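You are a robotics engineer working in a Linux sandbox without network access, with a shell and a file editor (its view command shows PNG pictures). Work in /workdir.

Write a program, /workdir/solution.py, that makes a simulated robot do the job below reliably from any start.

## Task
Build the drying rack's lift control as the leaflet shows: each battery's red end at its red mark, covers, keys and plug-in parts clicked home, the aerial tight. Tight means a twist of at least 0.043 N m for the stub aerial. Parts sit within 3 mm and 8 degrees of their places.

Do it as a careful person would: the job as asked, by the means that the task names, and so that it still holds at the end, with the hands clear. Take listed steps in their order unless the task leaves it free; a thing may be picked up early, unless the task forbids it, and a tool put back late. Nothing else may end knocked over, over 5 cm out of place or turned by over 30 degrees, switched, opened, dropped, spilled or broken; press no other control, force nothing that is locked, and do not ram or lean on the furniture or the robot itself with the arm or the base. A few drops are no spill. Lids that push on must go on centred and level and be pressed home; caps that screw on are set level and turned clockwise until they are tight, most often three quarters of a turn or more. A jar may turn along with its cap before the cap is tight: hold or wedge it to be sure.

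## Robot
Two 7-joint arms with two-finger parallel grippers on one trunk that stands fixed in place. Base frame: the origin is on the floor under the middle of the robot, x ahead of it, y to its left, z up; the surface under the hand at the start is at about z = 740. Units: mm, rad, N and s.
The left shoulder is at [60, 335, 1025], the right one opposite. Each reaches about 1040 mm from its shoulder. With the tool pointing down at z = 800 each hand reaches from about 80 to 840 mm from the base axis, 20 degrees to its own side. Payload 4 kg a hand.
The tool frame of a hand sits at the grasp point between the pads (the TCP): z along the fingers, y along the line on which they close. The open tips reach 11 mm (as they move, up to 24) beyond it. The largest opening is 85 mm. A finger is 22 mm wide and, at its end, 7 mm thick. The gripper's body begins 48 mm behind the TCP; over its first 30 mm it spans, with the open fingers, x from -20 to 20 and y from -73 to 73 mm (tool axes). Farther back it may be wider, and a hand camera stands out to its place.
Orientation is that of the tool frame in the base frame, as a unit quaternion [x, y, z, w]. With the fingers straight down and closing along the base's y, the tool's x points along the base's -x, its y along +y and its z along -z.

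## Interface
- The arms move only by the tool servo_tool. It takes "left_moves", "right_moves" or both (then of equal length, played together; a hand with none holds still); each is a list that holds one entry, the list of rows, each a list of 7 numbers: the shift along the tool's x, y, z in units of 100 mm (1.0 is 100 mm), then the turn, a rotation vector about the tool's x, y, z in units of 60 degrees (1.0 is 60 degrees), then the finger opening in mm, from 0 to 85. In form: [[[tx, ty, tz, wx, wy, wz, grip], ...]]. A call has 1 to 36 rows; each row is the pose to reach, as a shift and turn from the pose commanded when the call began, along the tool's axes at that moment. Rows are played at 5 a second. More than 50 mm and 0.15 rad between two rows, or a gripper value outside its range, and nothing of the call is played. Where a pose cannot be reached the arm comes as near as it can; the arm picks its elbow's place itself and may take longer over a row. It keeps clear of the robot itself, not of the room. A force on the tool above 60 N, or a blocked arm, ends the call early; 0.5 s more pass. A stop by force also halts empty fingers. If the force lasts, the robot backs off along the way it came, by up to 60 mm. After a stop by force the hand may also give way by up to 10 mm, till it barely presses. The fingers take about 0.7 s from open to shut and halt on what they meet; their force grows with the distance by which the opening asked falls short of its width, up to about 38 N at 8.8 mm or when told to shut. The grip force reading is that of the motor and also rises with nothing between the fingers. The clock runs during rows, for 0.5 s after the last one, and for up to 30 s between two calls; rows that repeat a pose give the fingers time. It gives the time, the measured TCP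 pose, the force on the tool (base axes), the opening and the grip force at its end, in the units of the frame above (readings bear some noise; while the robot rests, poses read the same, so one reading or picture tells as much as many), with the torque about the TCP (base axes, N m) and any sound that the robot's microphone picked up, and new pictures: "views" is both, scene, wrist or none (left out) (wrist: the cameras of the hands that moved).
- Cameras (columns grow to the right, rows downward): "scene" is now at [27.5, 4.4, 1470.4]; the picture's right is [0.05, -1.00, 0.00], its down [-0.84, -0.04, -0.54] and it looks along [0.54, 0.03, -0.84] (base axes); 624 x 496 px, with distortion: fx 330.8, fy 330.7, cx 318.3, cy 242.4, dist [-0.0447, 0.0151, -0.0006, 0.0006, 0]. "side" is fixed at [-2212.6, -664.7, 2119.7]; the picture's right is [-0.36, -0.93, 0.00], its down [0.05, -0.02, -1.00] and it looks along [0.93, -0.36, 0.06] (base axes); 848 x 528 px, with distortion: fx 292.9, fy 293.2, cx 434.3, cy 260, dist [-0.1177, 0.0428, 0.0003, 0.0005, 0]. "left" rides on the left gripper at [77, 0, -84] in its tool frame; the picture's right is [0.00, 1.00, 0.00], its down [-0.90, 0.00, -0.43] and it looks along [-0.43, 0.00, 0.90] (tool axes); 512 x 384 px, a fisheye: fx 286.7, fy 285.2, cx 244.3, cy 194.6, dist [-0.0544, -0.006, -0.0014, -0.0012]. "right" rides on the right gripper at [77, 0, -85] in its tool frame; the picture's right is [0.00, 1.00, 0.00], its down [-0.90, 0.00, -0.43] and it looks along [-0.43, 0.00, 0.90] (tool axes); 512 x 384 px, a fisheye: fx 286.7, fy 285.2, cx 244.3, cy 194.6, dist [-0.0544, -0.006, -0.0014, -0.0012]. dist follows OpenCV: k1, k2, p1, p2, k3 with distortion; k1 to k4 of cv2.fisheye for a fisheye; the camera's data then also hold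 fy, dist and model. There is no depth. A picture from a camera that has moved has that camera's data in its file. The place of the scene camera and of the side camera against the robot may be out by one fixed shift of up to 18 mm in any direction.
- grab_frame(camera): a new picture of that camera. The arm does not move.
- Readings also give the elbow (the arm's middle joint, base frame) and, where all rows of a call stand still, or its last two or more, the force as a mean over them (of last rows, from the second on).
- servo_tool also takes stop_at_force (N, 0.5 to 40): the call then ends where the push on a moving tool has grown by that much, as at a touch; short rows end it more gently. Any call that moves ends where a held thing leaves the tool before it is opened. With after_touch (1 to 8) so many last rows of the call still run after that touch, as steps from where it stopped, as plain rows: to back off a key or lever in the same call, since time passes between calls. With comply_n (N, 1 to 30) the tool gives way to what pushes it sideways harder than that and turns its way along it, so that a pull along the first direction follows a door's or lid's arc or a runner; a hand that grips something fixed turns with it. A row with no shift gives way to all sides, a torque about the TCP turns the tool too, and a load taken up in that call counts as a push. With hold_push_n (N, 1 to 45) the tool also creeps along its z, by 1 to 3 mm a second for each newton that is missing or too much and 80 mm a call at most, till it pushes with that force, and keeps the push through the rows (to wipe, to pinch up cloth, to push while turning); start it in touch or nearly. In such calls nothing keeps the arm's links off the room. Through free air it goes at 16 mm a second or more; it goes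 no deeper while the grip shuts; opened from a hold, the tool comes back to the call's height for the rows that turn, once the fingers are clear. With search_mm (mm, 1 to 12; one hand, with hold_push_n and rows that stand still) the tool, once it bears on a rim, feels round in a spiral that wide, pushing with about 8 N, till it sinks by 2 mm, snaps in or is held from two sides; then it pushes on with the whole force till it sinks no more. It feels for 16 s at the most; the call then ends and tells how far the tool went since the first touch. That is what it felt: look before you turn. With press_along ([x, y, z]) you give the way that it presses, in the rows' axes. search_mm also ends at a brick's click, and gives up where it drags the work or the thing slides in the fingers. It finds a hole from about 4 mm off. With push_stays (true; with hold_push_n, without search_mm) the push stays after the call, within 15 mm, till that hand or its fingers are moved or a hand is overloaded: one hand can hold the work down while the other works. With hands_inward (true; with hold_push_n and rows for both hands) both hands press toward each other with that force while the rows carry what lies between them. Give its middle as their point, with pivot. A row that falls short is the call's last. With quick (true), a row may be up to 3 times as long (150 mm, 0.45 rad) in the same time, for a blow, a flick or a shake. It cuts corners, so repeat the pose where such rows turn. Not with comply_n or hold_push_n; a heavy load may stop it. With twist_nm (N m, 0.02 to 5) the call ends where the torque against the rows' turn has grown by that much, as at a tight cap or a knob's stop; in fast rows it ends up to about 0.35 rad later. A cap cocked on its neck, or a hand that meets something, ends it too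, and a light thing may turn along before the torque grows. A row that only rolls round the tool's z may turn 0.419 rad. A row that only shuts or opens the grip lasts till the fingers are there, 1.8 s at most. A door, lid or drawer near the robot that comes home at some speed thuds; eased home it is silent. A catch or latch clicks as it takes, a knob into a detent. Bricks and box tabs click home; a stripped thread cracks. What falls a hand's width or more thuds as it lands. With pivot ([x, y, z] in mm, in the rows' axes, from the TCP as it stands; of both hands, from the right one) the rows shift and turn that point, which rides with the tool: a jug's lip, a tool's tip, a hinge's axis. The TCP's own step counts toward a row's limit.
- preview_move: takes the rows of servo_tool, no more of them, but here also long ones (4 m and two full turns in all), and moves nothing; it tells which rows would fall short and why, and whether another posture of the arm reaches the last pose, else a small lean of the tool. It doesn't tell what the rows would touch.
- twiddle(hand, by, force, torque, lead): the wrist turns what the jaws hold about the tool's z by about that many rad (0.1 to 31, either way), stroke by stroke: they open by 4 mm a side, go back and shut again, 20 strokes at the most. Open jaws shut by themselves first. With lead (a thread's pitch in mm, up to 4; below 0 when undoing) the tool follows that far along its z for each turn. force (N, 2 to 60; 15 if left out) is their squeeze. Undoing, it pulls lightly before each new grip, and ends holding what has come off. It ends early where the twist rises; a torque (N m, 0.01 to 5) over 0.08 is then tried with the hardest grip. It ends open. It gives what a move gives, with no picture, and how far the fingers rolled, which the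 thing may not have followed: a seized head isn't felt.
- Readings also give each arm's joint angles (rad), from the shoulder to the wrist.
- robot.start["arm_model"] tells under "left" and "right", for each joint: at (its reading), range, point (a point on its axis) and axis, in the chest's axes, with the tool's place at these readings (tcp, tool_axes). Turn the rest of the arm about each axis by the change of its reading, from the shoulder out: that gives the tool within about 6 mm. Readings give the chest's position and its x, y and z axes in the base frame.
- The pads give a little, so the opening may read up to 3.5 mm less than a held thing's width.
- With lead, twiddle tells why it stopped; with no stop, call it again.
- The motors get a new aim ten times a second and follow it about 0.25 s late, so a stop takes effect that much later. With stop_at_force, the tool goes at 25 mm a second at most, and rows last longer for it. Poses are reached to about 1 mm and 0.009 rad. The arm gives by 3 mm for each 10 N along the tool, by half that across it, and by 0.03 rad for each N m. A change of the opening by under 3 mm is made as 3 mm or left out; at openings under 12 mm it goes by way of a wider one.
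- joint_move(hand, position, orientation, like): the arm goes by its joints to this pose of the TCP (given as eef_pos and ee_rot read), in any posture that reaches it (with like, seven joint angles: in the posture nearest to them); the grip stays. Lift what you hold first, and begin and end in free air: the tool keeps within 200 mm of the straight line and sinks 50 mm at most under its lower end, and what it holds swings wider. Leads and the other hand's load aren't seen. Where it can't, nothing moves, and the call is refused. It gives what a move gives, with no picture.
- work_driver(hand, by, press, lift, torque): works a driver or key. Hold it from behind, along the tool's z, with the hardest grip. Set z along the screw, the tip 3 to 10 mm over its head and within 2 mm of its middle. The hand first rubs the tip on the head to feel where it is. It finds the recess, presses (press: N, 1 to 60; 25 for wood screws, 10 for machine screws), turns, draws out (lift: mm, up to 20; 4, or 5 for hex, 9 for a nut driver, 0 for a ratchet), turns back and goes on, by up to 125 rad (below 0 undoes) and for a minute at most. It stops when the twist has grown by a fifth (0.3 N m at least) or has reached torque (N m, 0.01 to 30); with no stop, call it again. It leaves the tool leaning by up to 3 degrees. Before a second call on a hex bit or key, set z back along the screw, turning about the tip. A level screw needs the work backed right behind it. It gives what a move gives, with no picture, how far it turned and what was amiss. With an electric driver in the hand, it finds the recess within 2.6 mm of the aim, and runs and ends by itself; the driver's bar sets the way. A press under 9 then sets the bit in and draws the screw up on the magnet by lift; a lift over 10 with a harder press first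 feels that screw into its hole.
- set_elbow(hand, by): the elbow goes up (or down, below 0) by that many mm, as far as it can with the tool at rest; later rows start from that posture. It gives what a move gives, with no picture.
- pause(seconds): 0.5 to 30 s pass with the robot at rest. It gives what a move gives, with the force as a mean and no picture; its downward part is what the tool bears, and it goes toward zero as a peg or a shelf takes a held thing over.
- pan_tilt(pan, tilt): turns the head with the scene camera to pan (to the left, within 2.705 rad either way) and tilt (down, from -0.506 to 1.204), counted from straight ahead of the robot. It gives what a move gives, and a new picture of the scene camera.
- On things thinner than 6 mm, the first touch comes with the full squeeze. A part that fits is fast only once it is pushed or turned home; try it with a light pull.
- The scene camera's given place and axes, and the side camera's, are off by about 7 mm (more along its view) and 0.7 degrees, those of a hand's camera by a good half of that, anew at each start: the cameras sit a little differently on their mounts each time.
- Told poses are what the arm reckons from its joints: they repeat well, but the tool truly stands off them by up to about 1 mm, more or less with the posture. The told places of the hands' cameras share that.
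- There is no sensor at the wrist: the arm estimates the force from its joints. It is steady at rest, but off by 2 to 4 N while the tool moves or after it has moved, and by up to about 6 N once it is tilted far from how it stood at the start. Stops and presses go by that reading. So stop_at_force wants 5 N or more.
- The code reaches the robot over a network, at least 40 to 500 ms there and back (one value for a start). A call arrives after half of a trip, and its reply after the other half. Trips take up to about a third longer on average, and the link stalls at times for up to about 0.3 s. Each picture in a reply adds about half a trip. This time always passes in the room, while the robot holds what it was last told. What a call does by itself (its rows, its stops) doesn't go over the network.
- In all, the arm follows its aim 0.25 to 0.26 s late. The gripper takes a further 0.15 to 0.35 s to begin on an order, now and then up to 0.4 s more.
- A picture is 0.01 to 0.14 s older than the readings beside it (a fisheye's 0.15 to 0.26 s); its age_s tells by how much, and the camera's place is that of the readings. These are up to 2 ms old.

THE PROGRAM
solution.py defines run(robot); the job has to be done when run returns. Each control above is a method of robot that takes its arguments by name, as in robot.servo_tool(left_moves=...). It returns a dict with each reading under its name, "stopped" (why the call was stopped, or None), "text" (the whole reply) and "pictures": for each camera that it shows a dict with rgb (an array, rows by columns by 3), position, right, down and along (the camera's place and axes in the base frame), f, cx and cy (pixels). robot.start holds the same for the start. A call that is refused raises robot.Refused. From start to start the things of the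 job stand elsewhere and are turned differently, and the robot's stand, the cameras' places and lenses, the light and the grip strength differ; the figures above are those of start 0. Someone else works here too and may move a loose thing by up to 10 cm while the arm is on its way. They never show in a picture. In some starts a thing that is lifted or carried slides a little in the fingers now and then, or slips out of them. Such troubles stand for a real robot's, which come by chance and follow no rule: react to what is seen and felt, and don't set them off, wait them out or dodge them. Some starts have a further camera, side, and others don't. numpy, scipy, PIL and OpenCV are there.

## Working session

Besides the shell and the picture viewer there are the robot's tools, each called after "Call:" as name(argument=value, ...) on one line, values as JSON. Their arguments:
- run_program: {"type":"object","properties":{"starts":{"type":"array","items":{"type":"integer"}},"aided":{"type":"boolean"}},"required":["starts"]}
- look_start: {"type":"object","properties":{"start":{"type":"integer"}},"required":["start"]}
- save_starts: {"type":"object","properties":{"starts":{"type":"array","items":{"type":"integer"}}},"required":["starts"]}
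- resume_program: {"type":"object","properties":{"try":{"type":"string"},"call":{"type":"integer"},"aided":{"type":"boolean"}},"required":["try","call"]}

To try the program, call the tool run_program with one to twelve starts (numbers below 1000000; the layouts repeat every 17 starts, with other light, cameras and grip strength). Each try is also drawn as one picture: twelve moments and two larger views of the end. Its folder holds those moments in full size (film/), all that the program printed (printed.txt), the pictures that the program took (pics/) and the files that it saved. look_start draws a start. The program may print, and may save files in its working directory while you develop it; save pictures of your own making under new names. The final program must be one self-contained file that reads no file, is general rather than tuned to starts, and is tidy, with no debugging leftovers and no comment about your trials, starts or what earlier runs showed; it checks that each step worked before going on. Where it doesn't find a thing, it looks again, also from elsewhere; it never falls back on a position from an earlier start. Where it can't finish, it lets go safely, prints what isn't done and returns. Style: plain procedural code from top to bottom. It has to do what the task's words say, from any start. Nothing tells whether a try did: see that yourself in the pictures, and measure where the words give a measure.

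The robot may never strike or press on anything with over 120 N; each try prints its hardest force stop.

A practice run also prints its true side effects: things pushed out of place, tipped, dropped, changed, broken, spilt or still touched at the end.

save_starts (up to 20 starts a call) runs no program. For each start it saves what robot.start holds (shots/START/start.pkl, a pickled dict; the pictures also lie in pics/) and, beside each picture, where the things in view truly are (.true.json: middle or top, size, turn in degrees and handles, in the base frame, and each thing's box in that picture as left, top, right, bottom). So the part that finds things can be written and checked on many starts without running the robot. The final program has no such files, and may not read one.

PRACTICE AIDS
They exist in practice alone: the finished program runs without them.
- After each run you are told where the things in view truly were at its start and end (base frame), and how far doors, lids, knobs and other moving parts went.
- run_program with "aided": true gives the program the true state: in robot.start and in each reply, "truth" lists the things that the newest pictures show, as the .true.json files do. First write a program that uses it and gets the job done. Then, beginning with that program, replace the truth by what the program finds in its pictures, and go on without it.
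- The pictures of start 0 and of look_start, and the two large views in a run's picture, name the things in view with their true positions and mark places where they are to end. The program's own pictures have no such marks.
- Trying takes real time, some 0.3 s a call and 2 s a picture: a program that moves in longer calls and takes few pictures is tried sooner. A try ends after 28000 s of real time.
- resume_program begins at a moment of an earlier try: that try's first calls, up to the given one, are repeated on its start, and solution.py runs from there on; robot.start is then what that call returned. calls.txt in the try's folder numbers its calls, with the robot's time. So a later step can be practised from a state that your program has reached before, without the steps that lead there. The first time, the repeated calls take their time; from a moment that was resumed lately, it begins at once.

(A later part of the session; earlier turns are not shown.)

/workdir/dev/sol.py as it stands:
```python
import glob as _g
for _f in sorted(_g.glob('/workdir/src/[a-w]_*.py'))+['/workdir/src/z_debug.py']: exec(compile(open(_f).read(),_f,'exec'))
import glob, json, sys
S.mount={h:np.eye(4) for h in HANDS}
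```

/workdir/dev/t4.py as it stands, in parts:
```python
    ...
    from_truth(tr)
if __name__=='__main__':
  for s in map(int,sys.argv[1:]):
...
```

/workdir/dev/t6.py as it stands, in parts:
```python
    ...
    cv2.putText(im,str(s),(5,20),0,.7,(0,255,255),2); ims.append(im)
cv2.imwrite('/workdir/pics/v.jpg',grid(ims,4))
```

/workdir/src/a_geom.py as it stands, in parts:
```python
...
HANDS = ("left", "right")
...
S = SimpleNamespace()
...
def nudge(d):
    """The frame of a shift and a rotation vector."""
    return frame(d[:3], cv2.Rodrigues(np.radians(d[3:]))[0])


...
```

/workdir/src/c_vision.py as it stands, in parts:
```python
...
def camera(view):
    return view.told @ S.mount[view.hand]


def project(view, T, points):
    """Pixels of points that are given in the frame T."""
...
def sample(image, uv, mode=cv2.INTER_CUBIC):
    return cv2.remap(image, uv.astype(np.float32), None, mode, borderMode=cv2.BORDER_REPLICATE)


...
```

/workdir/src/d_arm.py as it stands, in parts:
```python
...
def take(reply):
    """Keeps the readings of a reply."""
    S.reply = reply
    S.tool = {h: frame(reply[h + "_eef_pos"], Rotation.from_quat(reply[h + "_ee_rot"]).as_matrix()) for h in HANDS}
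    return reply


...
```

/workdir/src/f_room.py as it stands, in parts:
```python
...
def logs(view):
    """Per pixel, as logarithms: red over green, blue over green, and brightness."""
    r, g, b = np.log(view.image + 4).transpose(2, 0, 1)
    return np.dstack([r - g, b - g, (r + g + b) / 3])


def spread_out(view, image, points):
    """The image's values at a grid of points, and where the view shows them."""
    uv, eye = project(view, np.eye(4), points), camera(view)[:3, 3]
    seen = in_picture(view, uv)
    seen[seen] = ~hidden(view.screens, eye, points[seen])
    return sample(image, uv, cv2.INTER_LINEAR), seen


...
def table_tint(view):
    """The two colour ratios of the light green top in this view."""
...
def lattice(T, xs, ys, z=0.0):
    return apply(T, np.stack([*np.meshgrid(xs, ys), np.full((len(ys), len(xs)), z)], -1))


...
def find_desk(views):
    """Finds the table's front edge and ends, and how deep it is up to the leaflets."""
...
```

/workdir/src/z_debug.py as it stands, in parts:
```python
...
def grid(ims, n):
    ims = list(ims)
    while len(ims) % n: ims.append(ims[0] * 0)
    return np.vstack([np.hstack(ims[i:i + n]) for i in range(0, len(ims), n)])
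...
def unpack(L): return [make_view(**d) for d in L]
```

Call:
run_program(starts=[27,28,30,31,32,33], aided=true)

```text
start 27: the program ran to its end; ended at 78 s after 33 calls; force stops 0; side effects: none; picture: runs/025_start27/film.png
truly, at the start (base frame, mm): control back shell middle [627.0, 145.0, 748.0], turned -43.0 degrees; battery middle [459.0, 279.0, 750.0], turned -52.0 degrees; battery middle [463.0, 344.0, 747.0], turned 172.0 degrees; circuit board middle [411.0, 196.0, 761.0], turned 134.0 degrees; radio module middle [374.0, 135.0, 745.0], turned -88.0 degrees; buzzer middle [546.0, 246.0, 745.0], turned -121.0 degrees; control face plate middle [532.0, -4.0, 749.0], turned -40.0 degrees; battery cover middle [714.0, 5.0, 749.0], turned 67.0 degrees; dimmer wheel middle [707.0, -134.0, 747.0], turned -152.0 degrees; stub aerial middle [616.0, -118.0, 748.0], turned -153.0 degrees; green key cap middle [609.0, 52.0, 748.0], turned 160.0 degrees; red key cap middle [807.0, -14.0, 748.0], turned 74.0 degrees; blue key cap middle [670.0, -193.0, 748.0], turned -59.0 degrees; yellow key cap middle [526.0, 109.0, 748.0], turned 88.0 degrees; control leaflet middle [710.0, 243.0, 887.0], turned -44.0 degrees; battery rest middle [495.0, 270.0, 743.0], turned -48.0 degrees
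truly, at the end (base frame, mm): control back shell middle [627.0, 145.0, 748.0], turned -43.0 degrees; circuit board middle [411.0, 196.0, 761.0], turned 134.0 degrees; control face plate middle [532.0, -4.0, 749.0], turned -40.0 degrees; battery cover middle [714.0, 5.0, 749.0], turned 67.0 degrees; dimmer wheel middle [707.0, -134.0, 747.0], turned -152.0 degrees; stub aerial middle [616.0, -118.0, 748.0], turned -153.0 degrees; red key cap middle [807.0, -14.0, 748.0], turned 74.0 degrees; winch bridge middle [894.0, -350.0, 744.0], turned -45.0 degrees; winch plate middle [986.0, -258.0, 779.0], turned -45.0 degrees; brake disc middle [1025.0, -417.0, 745.0], turned -45.0 degrees; thumb nut middle [1071.0, -364.0, 747.0], turned 135.0 degrees; spacer sleeve middle [1117.0, -318.0, 763.0], turned -45.0 degrees; battery rest middle [495.0, 270.0, 743.0], turned -48.0 degrees; thumb nut middle [1112.0, -405.0, 747.0], turned 135.0 degrees; crank arm middle [1012.0, -496.0, 754.0], turned -45.0 degrees; guide roller middle [792.0, -262.0, 753.0], turned -45.0 degrees
[195.45 202.4  740.     0.     0.   -44.  ] [  60.34 1141.04] 327.3493530297761
[('l', 154, 160, 268), ('l', 272, 230, 269), ('l', 386, 131, 269), ('l', 485, 246, 269), ('l', 581, 121, 265), ('l', 644, 240, 246), ('r', 388, 154, 270), ('r', 500, 229, 270), ('r', 638, 154, 270), ('r', 738, 173, 265), ('r', 864, 76, 262), ('r', 927, 145, 247)]

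start 28: the program ran to its end; ended at 93 s after 30 calls; force stops 0; side effects: none; picture: runs/025_start28/film.png
truly, at the start (base frame, mm): control back shell middle [547.0, -41.0, 748.0], turned -51.0 degrees; battery middle [390.0, 141.0, 747.0], turned -139.0 degrees; battery middle [485.0, 218.0, 747.0], turned 39.0 degrees; circuit board middle [328.0, 37.0, 759.0], turned 57.0 degrees; radio module middle [366.0, -59.0, 745.0], turned -119.0 degrees; buzzer middle [567.0, -189.0, 745.0], turned 33.0 degrees; control face plate middle [457.0, -103.0, 749.0], turned 141.0 degrees; battery cover middle [687.0, -204.0, 749.0], turned 131.0 degrees; dimmer wheel middle [610.0, -333.0, 747.0], turned -106.0 degrees; stub aerial middle [586.0, -240.0, 748.0], turned 118.0 degrees; green key cap middle [374.0, -130.0, 748.0], turned -158.0 degrees; red key cap middle [650.0, -130.0, 748.0], turned -51.0 degrees; blue key cap middle [611.0, -168.0, 748.0], turned -109.0 degrees; yellow key cap middle [673.0, -56.0, 748.0], turned 56.0 degrees; control leaflet middle [678.0, 70.0, 887.0], turned -45.0 degrees; battery rest middle [444.0, 118.0, 743.0], turned -45.0 degrees
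truly, at the end (base frame, mm): control back shell middle [547.0, -41.0, 748.0], turned -51.0 degrees; battery middle [390.0, 141.0, 747.0], turned -139.0 degrees; battery middle [485.0, 218.0, 747.0], turned 39.0 degrees; circuit board middle [328.0, 37.0, 759.0], turned 57.0 degrees; radio module middle [366.0, -59.0, 745.0], turned -119.0 degrees; buzzer middle [567.0, -189.0, 745.0], turned 33.0 degrees; control face plate middle [457.0, -103.0, 749.0], turned 141.0 degrees; battery cover middle [687.0, -204.0, 749.0], turned 131.0 degrees; dimmer wheel middle [610.0, -333.0, 747.0], turned -106.0 degrees; stub aerial middle [586.0, -240.0, 748.0], turned 118.0 degrees; green key cap middle [374.0, -130.0, 748.0], turned -158.0 degrees; red key cap middle [650.0, -130.0, 748.0], turned -51.0 degrees; blue key cap middle [611.0, -168.0, 748.0], turned -109.0 degrees; yellow key cap middle [673.0, -56.0, 748.0], turned 56.0 degrees; winch bridge middle [859.0, -527.0, 744.0], turned -45.0 degrees; winch plate middle [951.0, -435.0, 779.0], turned -45.0 degrees
[ 96.74 100.18 740.     0.     0.   -44.  ] [ 153.39 1212.86] 323.87548884839447
[('l', 229, 129, 270), ('l', 365, 227, 269), ('l', 479, 129, 270), ('r', 231, 142, 270), ('r', 342, 227, 270), ('r', 481, 153, 270), ('r', 593, 227, 269), ('r', 731, 119, 269), ('r', 831, 171, 264), ('r', 925, 120, 264), ('r', 1019, 144, 245)]

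start 30: the program ran to its end; ended at 93 s after 34 calls; force stops 0; side effects: none; picture: runs/025_start30/film.png
truly, at the start (base frame, mm): control back shell middle [562.0, 95.0, 748.0], turned -45.0 degrees; battery middle [382.0, 262.0, 747.0], turned -19.0 degrees; battery middle [490.0, 228.0, 747.0], turned -31.0 degrees; circuit board middle [374.0, 67.0, 758.0], turned -60.0 degrees; radio module middle [324.0, 119.0, 745.0], turned -47.0 degrees; buzzer middle [544.0, 211.0, 745.0], turned -136.0 degrees; control face plate middle [510.0, -55.0, 749.0], turned -50.0 degrees; battery cover middle [683.0, -11.0, 749.0], turned -134.0 degrees; dimmer wheel middle [630.0, -51.0, 747.0], turned -33.0 degrees; stub aerial middle [640.0, -124.0, 748.0], turned -148.0 degrees; green key cap middle [706.0, -252.0, 748.0], turned 29.0 degrees; red key cap middle [645.0, -258.0, 748.0], turned -141.0 degrees; blue key cap middle [850.0, -33.0, 748.0], turned -131.0 degrees; yellow key cap middle [544.0, 24.0, 748.0], turned -138.0 degrees; control leaflet middle [678.0, 211.0, 887.0], turned -45.0 degrees; battery rest middle [444.0, 260.0, 743.0], turned -44.0 degrees
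truly, at the end (base frame, mm): control back shell middle [562.0, 95.0, 748.0], turned -45.0 degrees; circuit board middle [374.0, 67.0, 758.0], turned -60.0 degrees; control face plate middle [510.0, -55.0, 749.0], turned -50.0 degrees; battery cover middle [683.0, -11.0, 749.0], turned -134.0 degrees; stub aerial middle [640.0, -124.0, 748.0], turned -148.0 degrees; green key cap middle [706.0, -252.0, 748.0], turned 29.0 degrees; red key cap middle [645.0, -258.0, 748.0], turned -141.0 degrees; blue key cap middle [850.0, -33.0, 748.0], turned -131.0 degrees; winch bridge middle [859.0, -385.0, 744.0], turned -45.0 degrees; winch plate middle [951.0, -293.0, 779.0], turned -45.0 degrees; brake disc middle [990.0, -453.0, 745.0], turned -45.0 degrees; thumb nut middle [1036.0, -400.0, 747.0], turned 135.0 degrees; battery rest middle [444.0, 260.0, 743.0], turned -44.0 degrees; board rest middle [378.0, 180.0, 744.0], turned -45.0 degrees; spacer sleeve middle [1082.0, -354.0, 763.0], turned -45.0 degrees; thumb nut middle [1077.0, -441.0, 747.0], turned 135.0 degrees
[164.93 170.79 740.     0.     0.   -44.  ] [  60.98 1080.1 ] 316.3918142056912
[('l', 177, 141, 266), ('l', 273, 222, 270), ('l', 387, 126, 271), ('l', 484, 240, 268), ('l', 582, 117, 264), ('l', 645, 234, 245), ('r', 250, 222, 270), ('r', 389, 150, 269), ('r', 500, 223, 269), ('r', 638, 152, 269), ('r', 739, 168, 264), ('r', 832, 120, 264), ('r', 927, 141, 246)]

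start 31: the program ran to its end; ended at 87 s after 33 calls; force stops 0; side effects: none; picture: runs/025_start31/film.png
truly, at the start (base frame, mm): control back shell middle [562.0, 25.0, 748.0], turned -45.0 degrees; battery middle [383.0, 210.0, 747.0], turned 61.0 degrees; battery middle [471.0, 210.0, 750.0], turned 140.0 degrees; circuit board middle [371.0, 72.0, 762.0], turned -64.0 degrees; radio module middle [349.0, 51.0, 745.0], turned 8.0 degrees; buzzer middle [337.0, 7.0, 745.0], turned -52.0 degrees; control face plate middle [507.0, -78.0, 749.0], turned 90.0 degrees; battery cover middle [728.0, -74.0, 749.0], turned -73.0 degrees; dimmer wheel middle [644.0, -156.0, 747.0], turned 95.0 degrees; stub aerial middle [596.0, -195.0, 748.0], turned -142.0 degrees; green key cap middle [667.0, -194.0, 748.0], turned -45.0 degrees; red key cap middle [367.0, -26.0, 748.0], turned 129.0 degrees; blue key cap middle [442.0, 145.0, 748.0], turned -93.0 degrees; yellow key cap middle [650.0, 39.0, 748.0], turned 81.0 degrees; battery rest middle [468.0, 248.0, 743.0], turned -55.0 degrees; control leaflet middle [708.0, 119.0, 887.0], turned -44.0 degrees
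truly, at the end (base frame, mm): control back shell middle [562.0, 25.0, 748.0], turned -45.0 degrees; battery middle [383.0, 210.0, 747.0], turned 61.0 degrees; battery middle [471.0, 210.0, 750.0], turned 140.0 degrees; circuit board middle [371.0, 72.0, 762.0], turned -64.0 degrees; radio module middle [349.0, 51.0, 745.0], turned 8.0 degrees; buzzer middle [337.0, 7.0, 745.0], turned -52.0 degrees; control face plate middle [507.0, -78.0, 749.0], turned 90.0 degrees; battery cover middle [728.0, -74.0, 749.0], turned -73.0 degrees; dimmer wheel middle [644.0, -156.0, 747.0], turned 95.0 degrees; stub aerial middle [596.0, -195.0, 748.0], turned -142.0 degrees; green key cap middle [667.0, -194.0, 748.0], turned -45.0 degrees; red key cap middle [367.0, -26.0, 748.0], turned 129.0 degrees; blue key cap middle [442.0, 145.0, 748.0], turned -93.0 degrees; yellow key cap middle [650.0, 39.0, 748.0], turned 81.0 degrees; winch bridge middle [859.0, -456.0, 744.0], turned -45.0 degrees; winch plate middle [951.0, -364.0, 779.0], turned -45.0 degrees
[140. 140. 740.   0.   0. -45.] [ 101.82 1162.48] 319.61226509631956
[('l', 178, 127, 270), ('l', 315, 224, 269), ('l', 428, 127, 269), ('l', 524, 241, 268), ('r', 178, 141, 270), ('r', 291, 224, 270), ('r', 429, 152, 270), ('r', 540, 225, 270), ('r', 679, 120, 270), ('r', 779, 170, 266), ('r', 873, 118, 265), ('r', 969, 140, 246)]

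start 32: the program ran to its end; ended at 87 s after 30 calls; force stops 0; side effects: none; picture: runs/025_start32/film.png
truly, at the start (base frame, mm): control back shell middle [662.0, 51.0, 748.0], turned 144.0 degrees; battery middle [476.0, 198.0, 751.0], turned -43.0 degrees; battery middle [561.0, 308.0, 747.0], turned -60.0 degrees; circuit board middle [422.0, 108.0, 761.0], turned 140.0 degrees; radio module middle [379.0, 57.0, 745.0], turned 167.0 degrees; buzzer middle [547.0, 148.0, 745.0], turned -160.0 degrees; control face plate middle [564.0, -114.0, 749.0], turned -45.0 degrees; battery cover middle [754.0, -101.0, 749.0], turned -45.0 degrees; dimmer wheel middle [764.0, -180.0, 747.0], turned 139.0 degrees; stub aerial middle [645.0, -53.0, 748.0], turned 108.0 degrees; green key cap middle [691.0, -198.0, 748.0], turned -180.0 degrees; red key cap middle [711.0, -290.0, 748.0], turned -173.0 degrees; blue key cap middle [589.0, -22.0, 748.0], turned -105.0 degrees; yellow key cap middle [705.0, -135.0, 748.0], turned -132.0 degrees; battery rest middle [491.0, 214.0, 743.0], turned -43.0 degrees; board rest middle [445.0, 111.0, 744.0], turned -50.0 degrees
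truly, at the end (base frame, mm): control back shell middle [662.0, 51.0, 748.0], turned 144.0 degrees; battery middle [476.0, 198.0, 751.0], turned -43.0 degrees; battery middle [561.0, 308.0, 747.0], turned -60.0 degrees; circuit board middle [422.0, 108.0, 761.0], turned 140.0 degrees; radio module middle [379.0, 57.0, 745.0], turned 167.0 degrees; control face plate middle [564.0, -114.0, 749.0], turned -45.0 degrees; battery cover middle [754.0, -101.0, 749.0], turned -45.0 degrees; dimmer wheel middle [764.0, -180.0, 747.0], turned 139.0 degrees; stub aerial middle [645.0, -53.0, 748.0], turned 108.0 degrees; green key cap middle [691.0, -198.0, 748.0], turned -180.0 degrees; red key cap middle [711.0, -290.0, 748.0], turned -173.0 degrees; blue key cap middle [589.0, -22.0, 748.0], turned -105.0 degrees; yellow key cap middle [705.0, -135.0, 748.0], turned -132.0 degrees; guide roller middle [827.0, -368.0, 753.0], turned -45.0 degrees; winch bridge middle [930.0, -456.0, 744.0], turned -45.0 degrees; thrust bush middle [877.0, -311.0, 744.0], turned -45.0 degrees
[172. 172. 740.   0.   0. -45.] [ 149.91 1165.31] 319.61226509631945
[('l', 227, 128, 270), ('l', 362, 224, 270), ('l', 476, 127, 270), ('l', 562, 184, 266), ('r', 227, 141, 270), ('r', 339, 224, 270), ('r', 478, 152, 269), ('r', 578, 225, 269), ('r', 728, 119, 268), ('r', 783, 203, 261), ('r', 955, 75, 261)]

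start 33: the program ran to its end; ended at 75 s after 30 calls; force stops 0; side effects: none; picture: runs/025_start33/film.png
truly, at the start (base frame, mm): control back shell middle [584.0, 54.0, 748.0], turned -47.0 degrees; battery middle [504.0, 172.0, 747.0], turned 41.0 degrees; battery middle [479.0, 258.0, 751.0], turned -50.0 degrees; circuit board middle [379.0, 74.0, 753.0], turned 76.0 degrees; radio module middle [546.0, 208.0, 745.0], turned -63.0 degrees; buzzer middle [315.0, 146.0, 745.0], turned 10.0 degrees; control face plate middle [516.0, -59.0, 749.0], turned -42.0 degrees; battery cover middle [763.0, -70.0, 749.0], turned -34.0 degrees; dimmer wheel middle [733.0, -323.0, 747.0], turned -8.0 degrees; stub aerial middle [681.0, -37.0, 748.0], turned -173.0 degrees; green key cap middle [633.0, -165.0, 748.0], turned 130.0 degrees; red key cap middle [611.0, 119.0, 748.0], turned -139.0 degrees; blue key cap middle [575.0, -34.0, 748.0], turned 127.0 degrees; yellow key cap middle [575.0, -145.0, 748.0], turned -95.0 degrees; control leaflet middle [717.0, 171.0, 887.0], turned -46.0 degrees; battery rest middle [462.0, 243.0, 743.0], turned -50.0 degrees
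truly, at the end (base frame, mm): control back shell middle [584.0, 54.0, 748.0], turned -47.0 degrees; battery middle [504.0, 172.0, 747.0], turned 41.0 degrees; battery middle [479.0, 258.0, 751.0], turned -50.0 degrees; circuit board middle [379.0, 74.0, 753.0], turned 76.0 degrees; radio module middle [546.0, 208.0, 745.0], turned -63.0 degrees; buzzer middle [315.0, 146.0, 745.0], turned 10.0 degrees; control face plate middle [516.0, -59.0, 749.0], turned -42.0 degrees; battery cover middle [763.0, -70.0, 749.0], turned -34.0 degrees; dimmer wheel middle [733.0, -323.0, 747.0], turned -8.0 degrees; stub aerial middle [681.0, -37.0, 748.0], turned -173.0 degrees; green key cap middle [633.0, -165.0, 748.0], turned 130.0 degrees; red key cap middle [611.0, 119.0, 748.0], turned -139.0 degrees; blue key cap middle [575.0, -34.0, 748.0], turned 127.0 degrees; yellow key cap middle [575.0, -145.0, 748.0], turned -95.0 degrees; winch bridge middle [894.0, -421.0, 744.0], turned -45.0 degrees; winch plate middle [986.0, -329.0, 779.0], turned -45.0 degrees
[174. 174. 740.   0.   0. -45.] [  96.17 1154.  ] 319.6122650963196
[('l', 173, 128, 270), ('l', 309, 224, 269), ('l', 423, 127, 270), ('l', 519, 241, 269), ('r', 285, 224, 269), ('r', 423, 152, 270), ('r', 535, 225, 270), ('r', 674, 119, 271), ('r', 774, 170, 267), ('r', 901, 73, 263), ('r', 963, 140, 246)]
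```

```bash
cd /workdir/dev; cat > sv.py <<'E'
from sol import *
FILES={}
for f in sorted(glob.glob('/workdir/runs/*/survey.pkl')): FILES[int(f.split('start')[1].split('/')[0])]=f
def load(s, desk=True):
    d=pickle.load(open(FILES[s],'rb'))
    S.reply=d['reply']; take(S.reply); S.aim=dict(S.tool); S.mount={h:np.eye(4) for h in HANDS}; S.table=740.; S.things=[]; S.hand=None; S.held=None; S.taken=[]
    first,views=unpack(d['first']),unpack(d['views'])
    tr={}
    for L in d['truths']:
        for t in L: tr[(t['name'],tuple(np.round(np.array(t['centre'])/3)))]=t
    if desk: find_desk(first)
    return first,views,list(tr.values())
def mosaic(views,xs,ys,z=0,key='near'):
    P=lattice(S.desk,xs,ys,z); im=np.zeros((*P.shape[:2],3),np.uint8); bd=np.full(P.shape[:2],1e9)
    for v in views:
        val,seen=spread_out(v,v.image,P); dist=norm(P-camera(v)[:3,3],axis=2); m=seen&(dist<bd); im[m]=np.clip(val[m][:,::-1],0,255); bd[m]=dist[m]
    return im
if __name__=='__main__':
    ims=[]
    for s in map(int,sys.argv[1:]):
        first,views,tr=load(s)
        im=mosaic(views,S.ends[0]+np.arange(-20,900,1.),np.arange(450,-20,-1.),8); cv2.putText(im,str(s),(5,20),0,.7,(0,255,255),2); ims.append(im)
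    cv2.imwrite('/workdir/pics/v.jpg',grid(ims,2)); print(sorted(FILES)); print(tr[0])
E
python3 sv.py 0 3 18 25 31 32
```

```text
[0, 3, 5, 12, 18, 19, 21, 23, 24, 25, 26, 27, 28, 30, 31, 32, 33]
{'name': 'control back shell', 'centre': [662.0, 51.0, 748.0], 'size': [200.0, 58.0, 17.0], 'yaw': 144.0, 'tilt': 0, 'foot_top_z': [740.0, 757.0]}
```

View /workdir/pics/v.jpg

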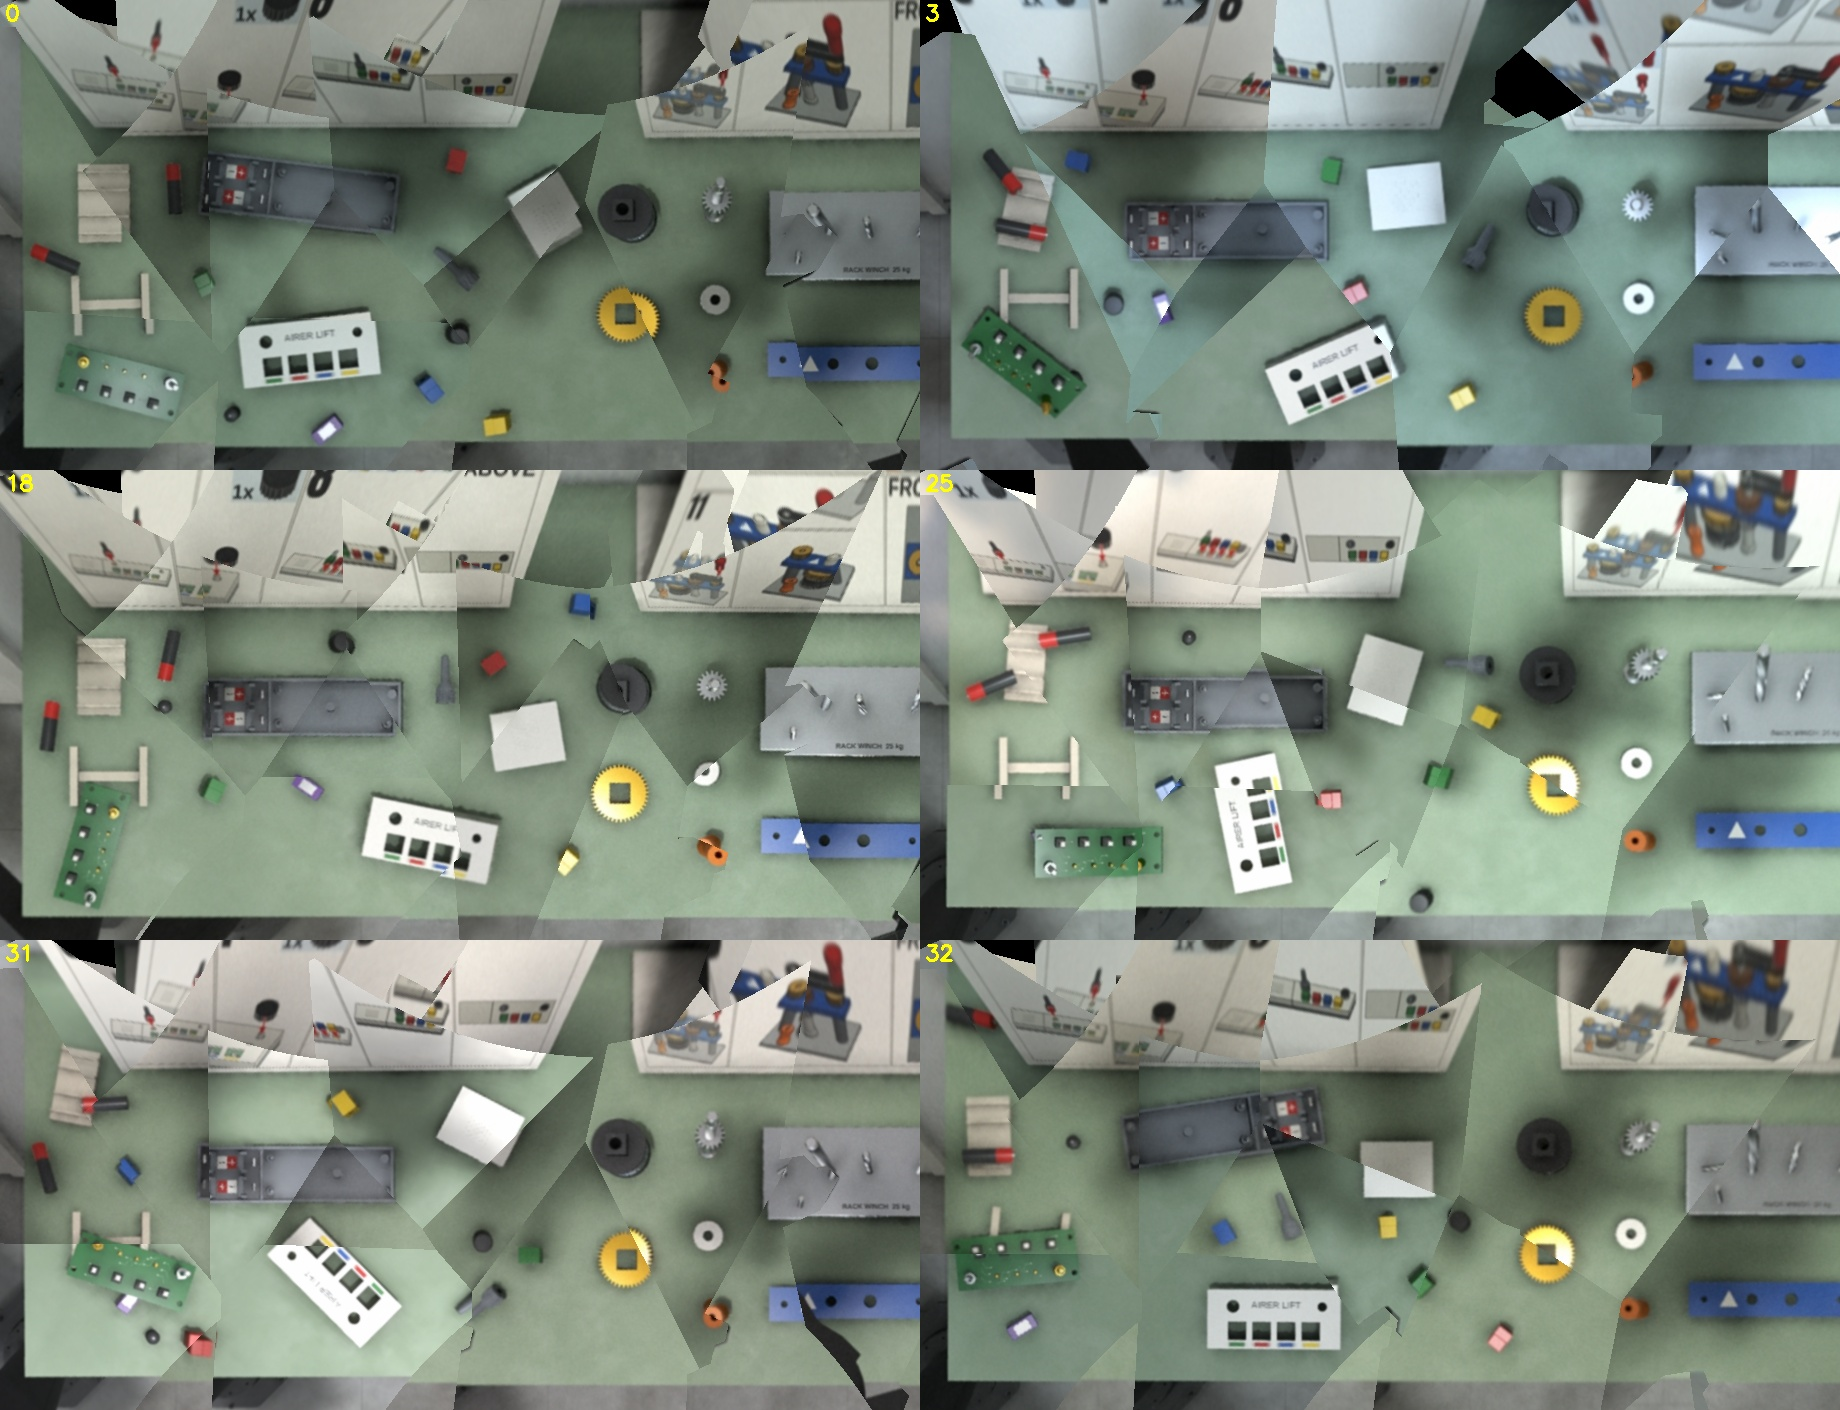

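```bash
cd /workdir/dev; cat > t7.py <<'E'
from sv import *
from scipy.optimize import least_squares
def hues(view):
    values=logs(view); tint,level=table_tint(view); smooth=cv2.blur(values,(5,5))
    bare=(norm(smooth[...,:2]-tint,axis=2)<level*0.6)&(smooth[...,2]>3.6)
    bare=cv2.erode(bare.astype(np.float32),np.ones((5,5)))[...,None]
    small=cv2.resize(np.dstack([values*bare,bare]),None,fx=.25,fy=.25,interpolation=cv2.INTER_AREA)
    near=sum(cv2.GaussianBlur(small,(0,0),s)*w for s,w in ((2.5,1),(8,.02),(30,.0004)))
    return values-cv2.resize(near[...,:3]/(near[...,3:]+1e-12),values.shape[1::-1])
if __name__=='__main__':
    ims=[]
    for s,k in ((0,1),(3,2),(25,1),(31,0),(32,3),(26,1)):
        first,views,tr=load(s); v=views[k]; h=hues(v)
        rgb=np.dstack([h[...,0],0*h[...,0],h[...,1]]); rgb=rgb-rgb.mean(2,keepdims=True)+h[...,2:]
        ims+= [v.picture['rgb'][...,::-1],np.clip(np.exp(rgb)*128,0,255).astype(np.uint8)[...,::-1]]
    cv2.imwrite('/workdir/pics/v.jpg',grid(ims,4))
E
python3 t7.py
```

```text
(no output)
```

View /workdir/pics/v.jpg

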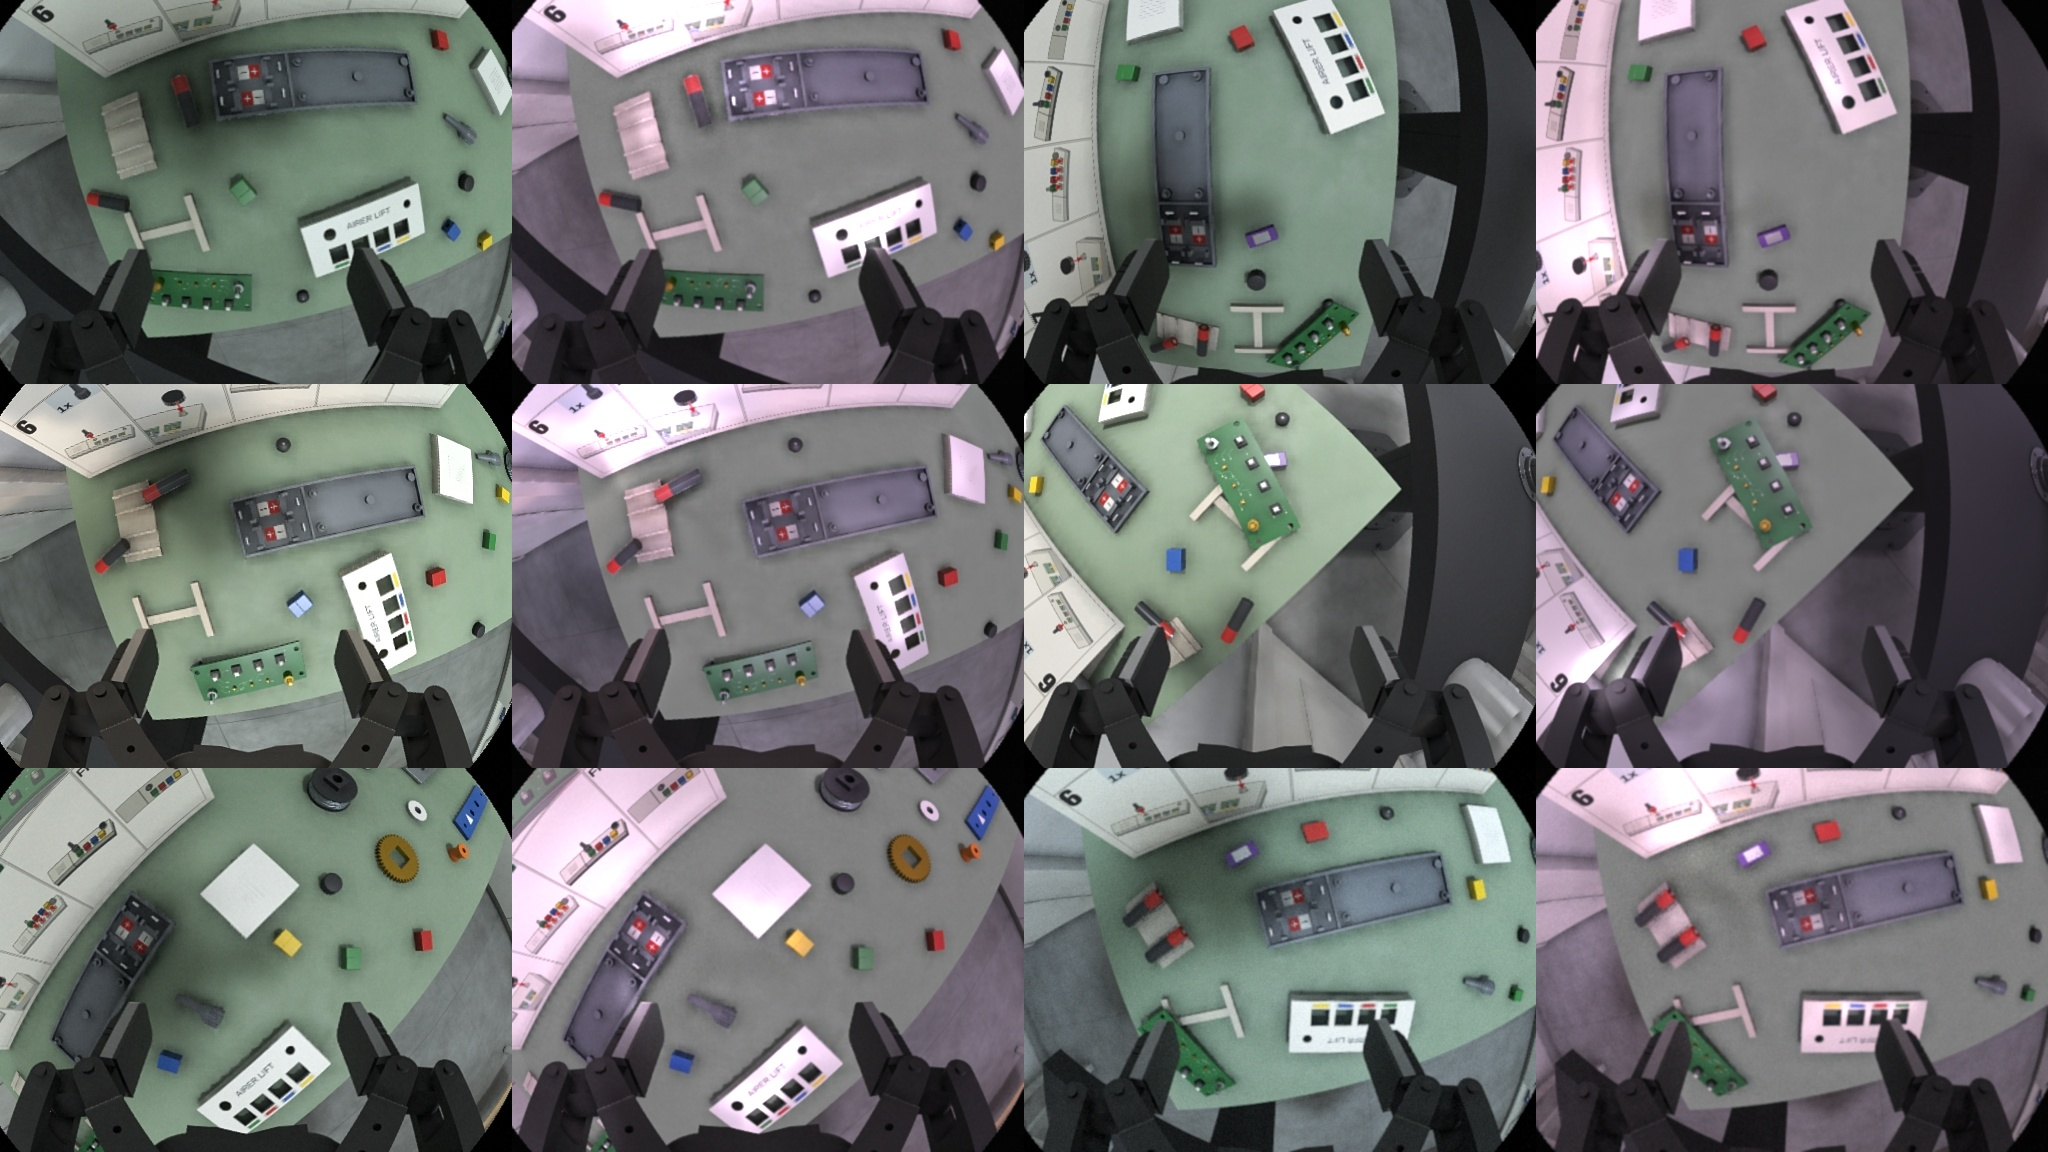

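```bash
cd /workdir/dev; cat > t8.py <<'E'
from t7 import *
SPREAD=np.array([4,4,4,.5,.5,.5]*2)
def set_mounts(x):
    S.mount={"left":nudge(x[:6]),"right":nudge(x[6:12])}
def align(views):
    points=lattice(S.desk,np.arange(S.ends[0]+10,S.ends[1]-10,4.),np.arange(10,S.foot-20,4.),9)
    x=np.zeros(12)
    for blur in (8,5,3,2):
        images=[cv2.GaussianBlur(np.tanh(4*norm(v.hues*[1,1,.4],axis=2)**1).astype(np.float32),(0,0),blur) for v in views]
        set_mounts(x*SPREAD)
        seen=np.array([cv2.erode((spread_out(v,im,points)[1]&(norm(points-camera(v)[:3,3],axis=2)<350)).astype(np.uint8),np.ones((5,5))) for v,im in zip(views,images)])
        def misses(x):
            set_mounts(x*SPREAD)
            values=np.array([sample(im,project(v,np.eye(4),points),cv2.INTER_LINEAR) for v,im in zip(views,images)])
            mean=(values*seen).sum(0)/np.maximum(seen.sum(0),1)
            return np.r_[(values-mean)[seen>0],x*0.5]
        for _ in range(2):
            m=misses(x); J=np.array([(misses(x+d)-m)/0.2 for d in 0.2*np.eye(12)]).T
            x=x-np.linalg.lstsq(J,m,rcond=None)[0]
    set_mounts(x*SPREAD); return x*SPREAD
if __name__=='__main__':
    ims=[]
    for s in map(int,sys.argv[1:]):
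        first,views,tr=load(s)
        for v in views: v.hues=hues(v)
        t0=time.time(); print(s,align(views),time.time()-t0)
        im=mosaic(views,S.ends[0]+np.arange(-20,900,1.),np.arange(450,-20,-1.),8); cv2.putText(im,str(s),(5,20),0,.7,(0,255,255),2); ims.append(im)
    cv2.imwrite('/workdir/pics/v.jpg',grid(ims,2))
E
python3 t8.py 0 3 18 25
```

```text
0 [-0.96  5.66  1.9   0.82 -0.25  0.01  0.42  0.26 -4.54  0.72 -0.1   0.64] 1.6102659702301025
3 [ 2.61  5.54 -1.96  0.53 -0.    0.02  1.85  4.76  3.84  1.19 -0.4   0.17] 1.227376937866211
18 [ 2.04  5.04 -3.61  1.02 -0.51  0.18  0.94  1.13 -1.88  1.03  0.    0.17] 1.7574398517608643
25 [  2.53   2.97 -11.53   0.8   -0.57  -0.22   3.11   8.07   3.19   0.78  -0.44   0.48] 1.3993067741394043
```

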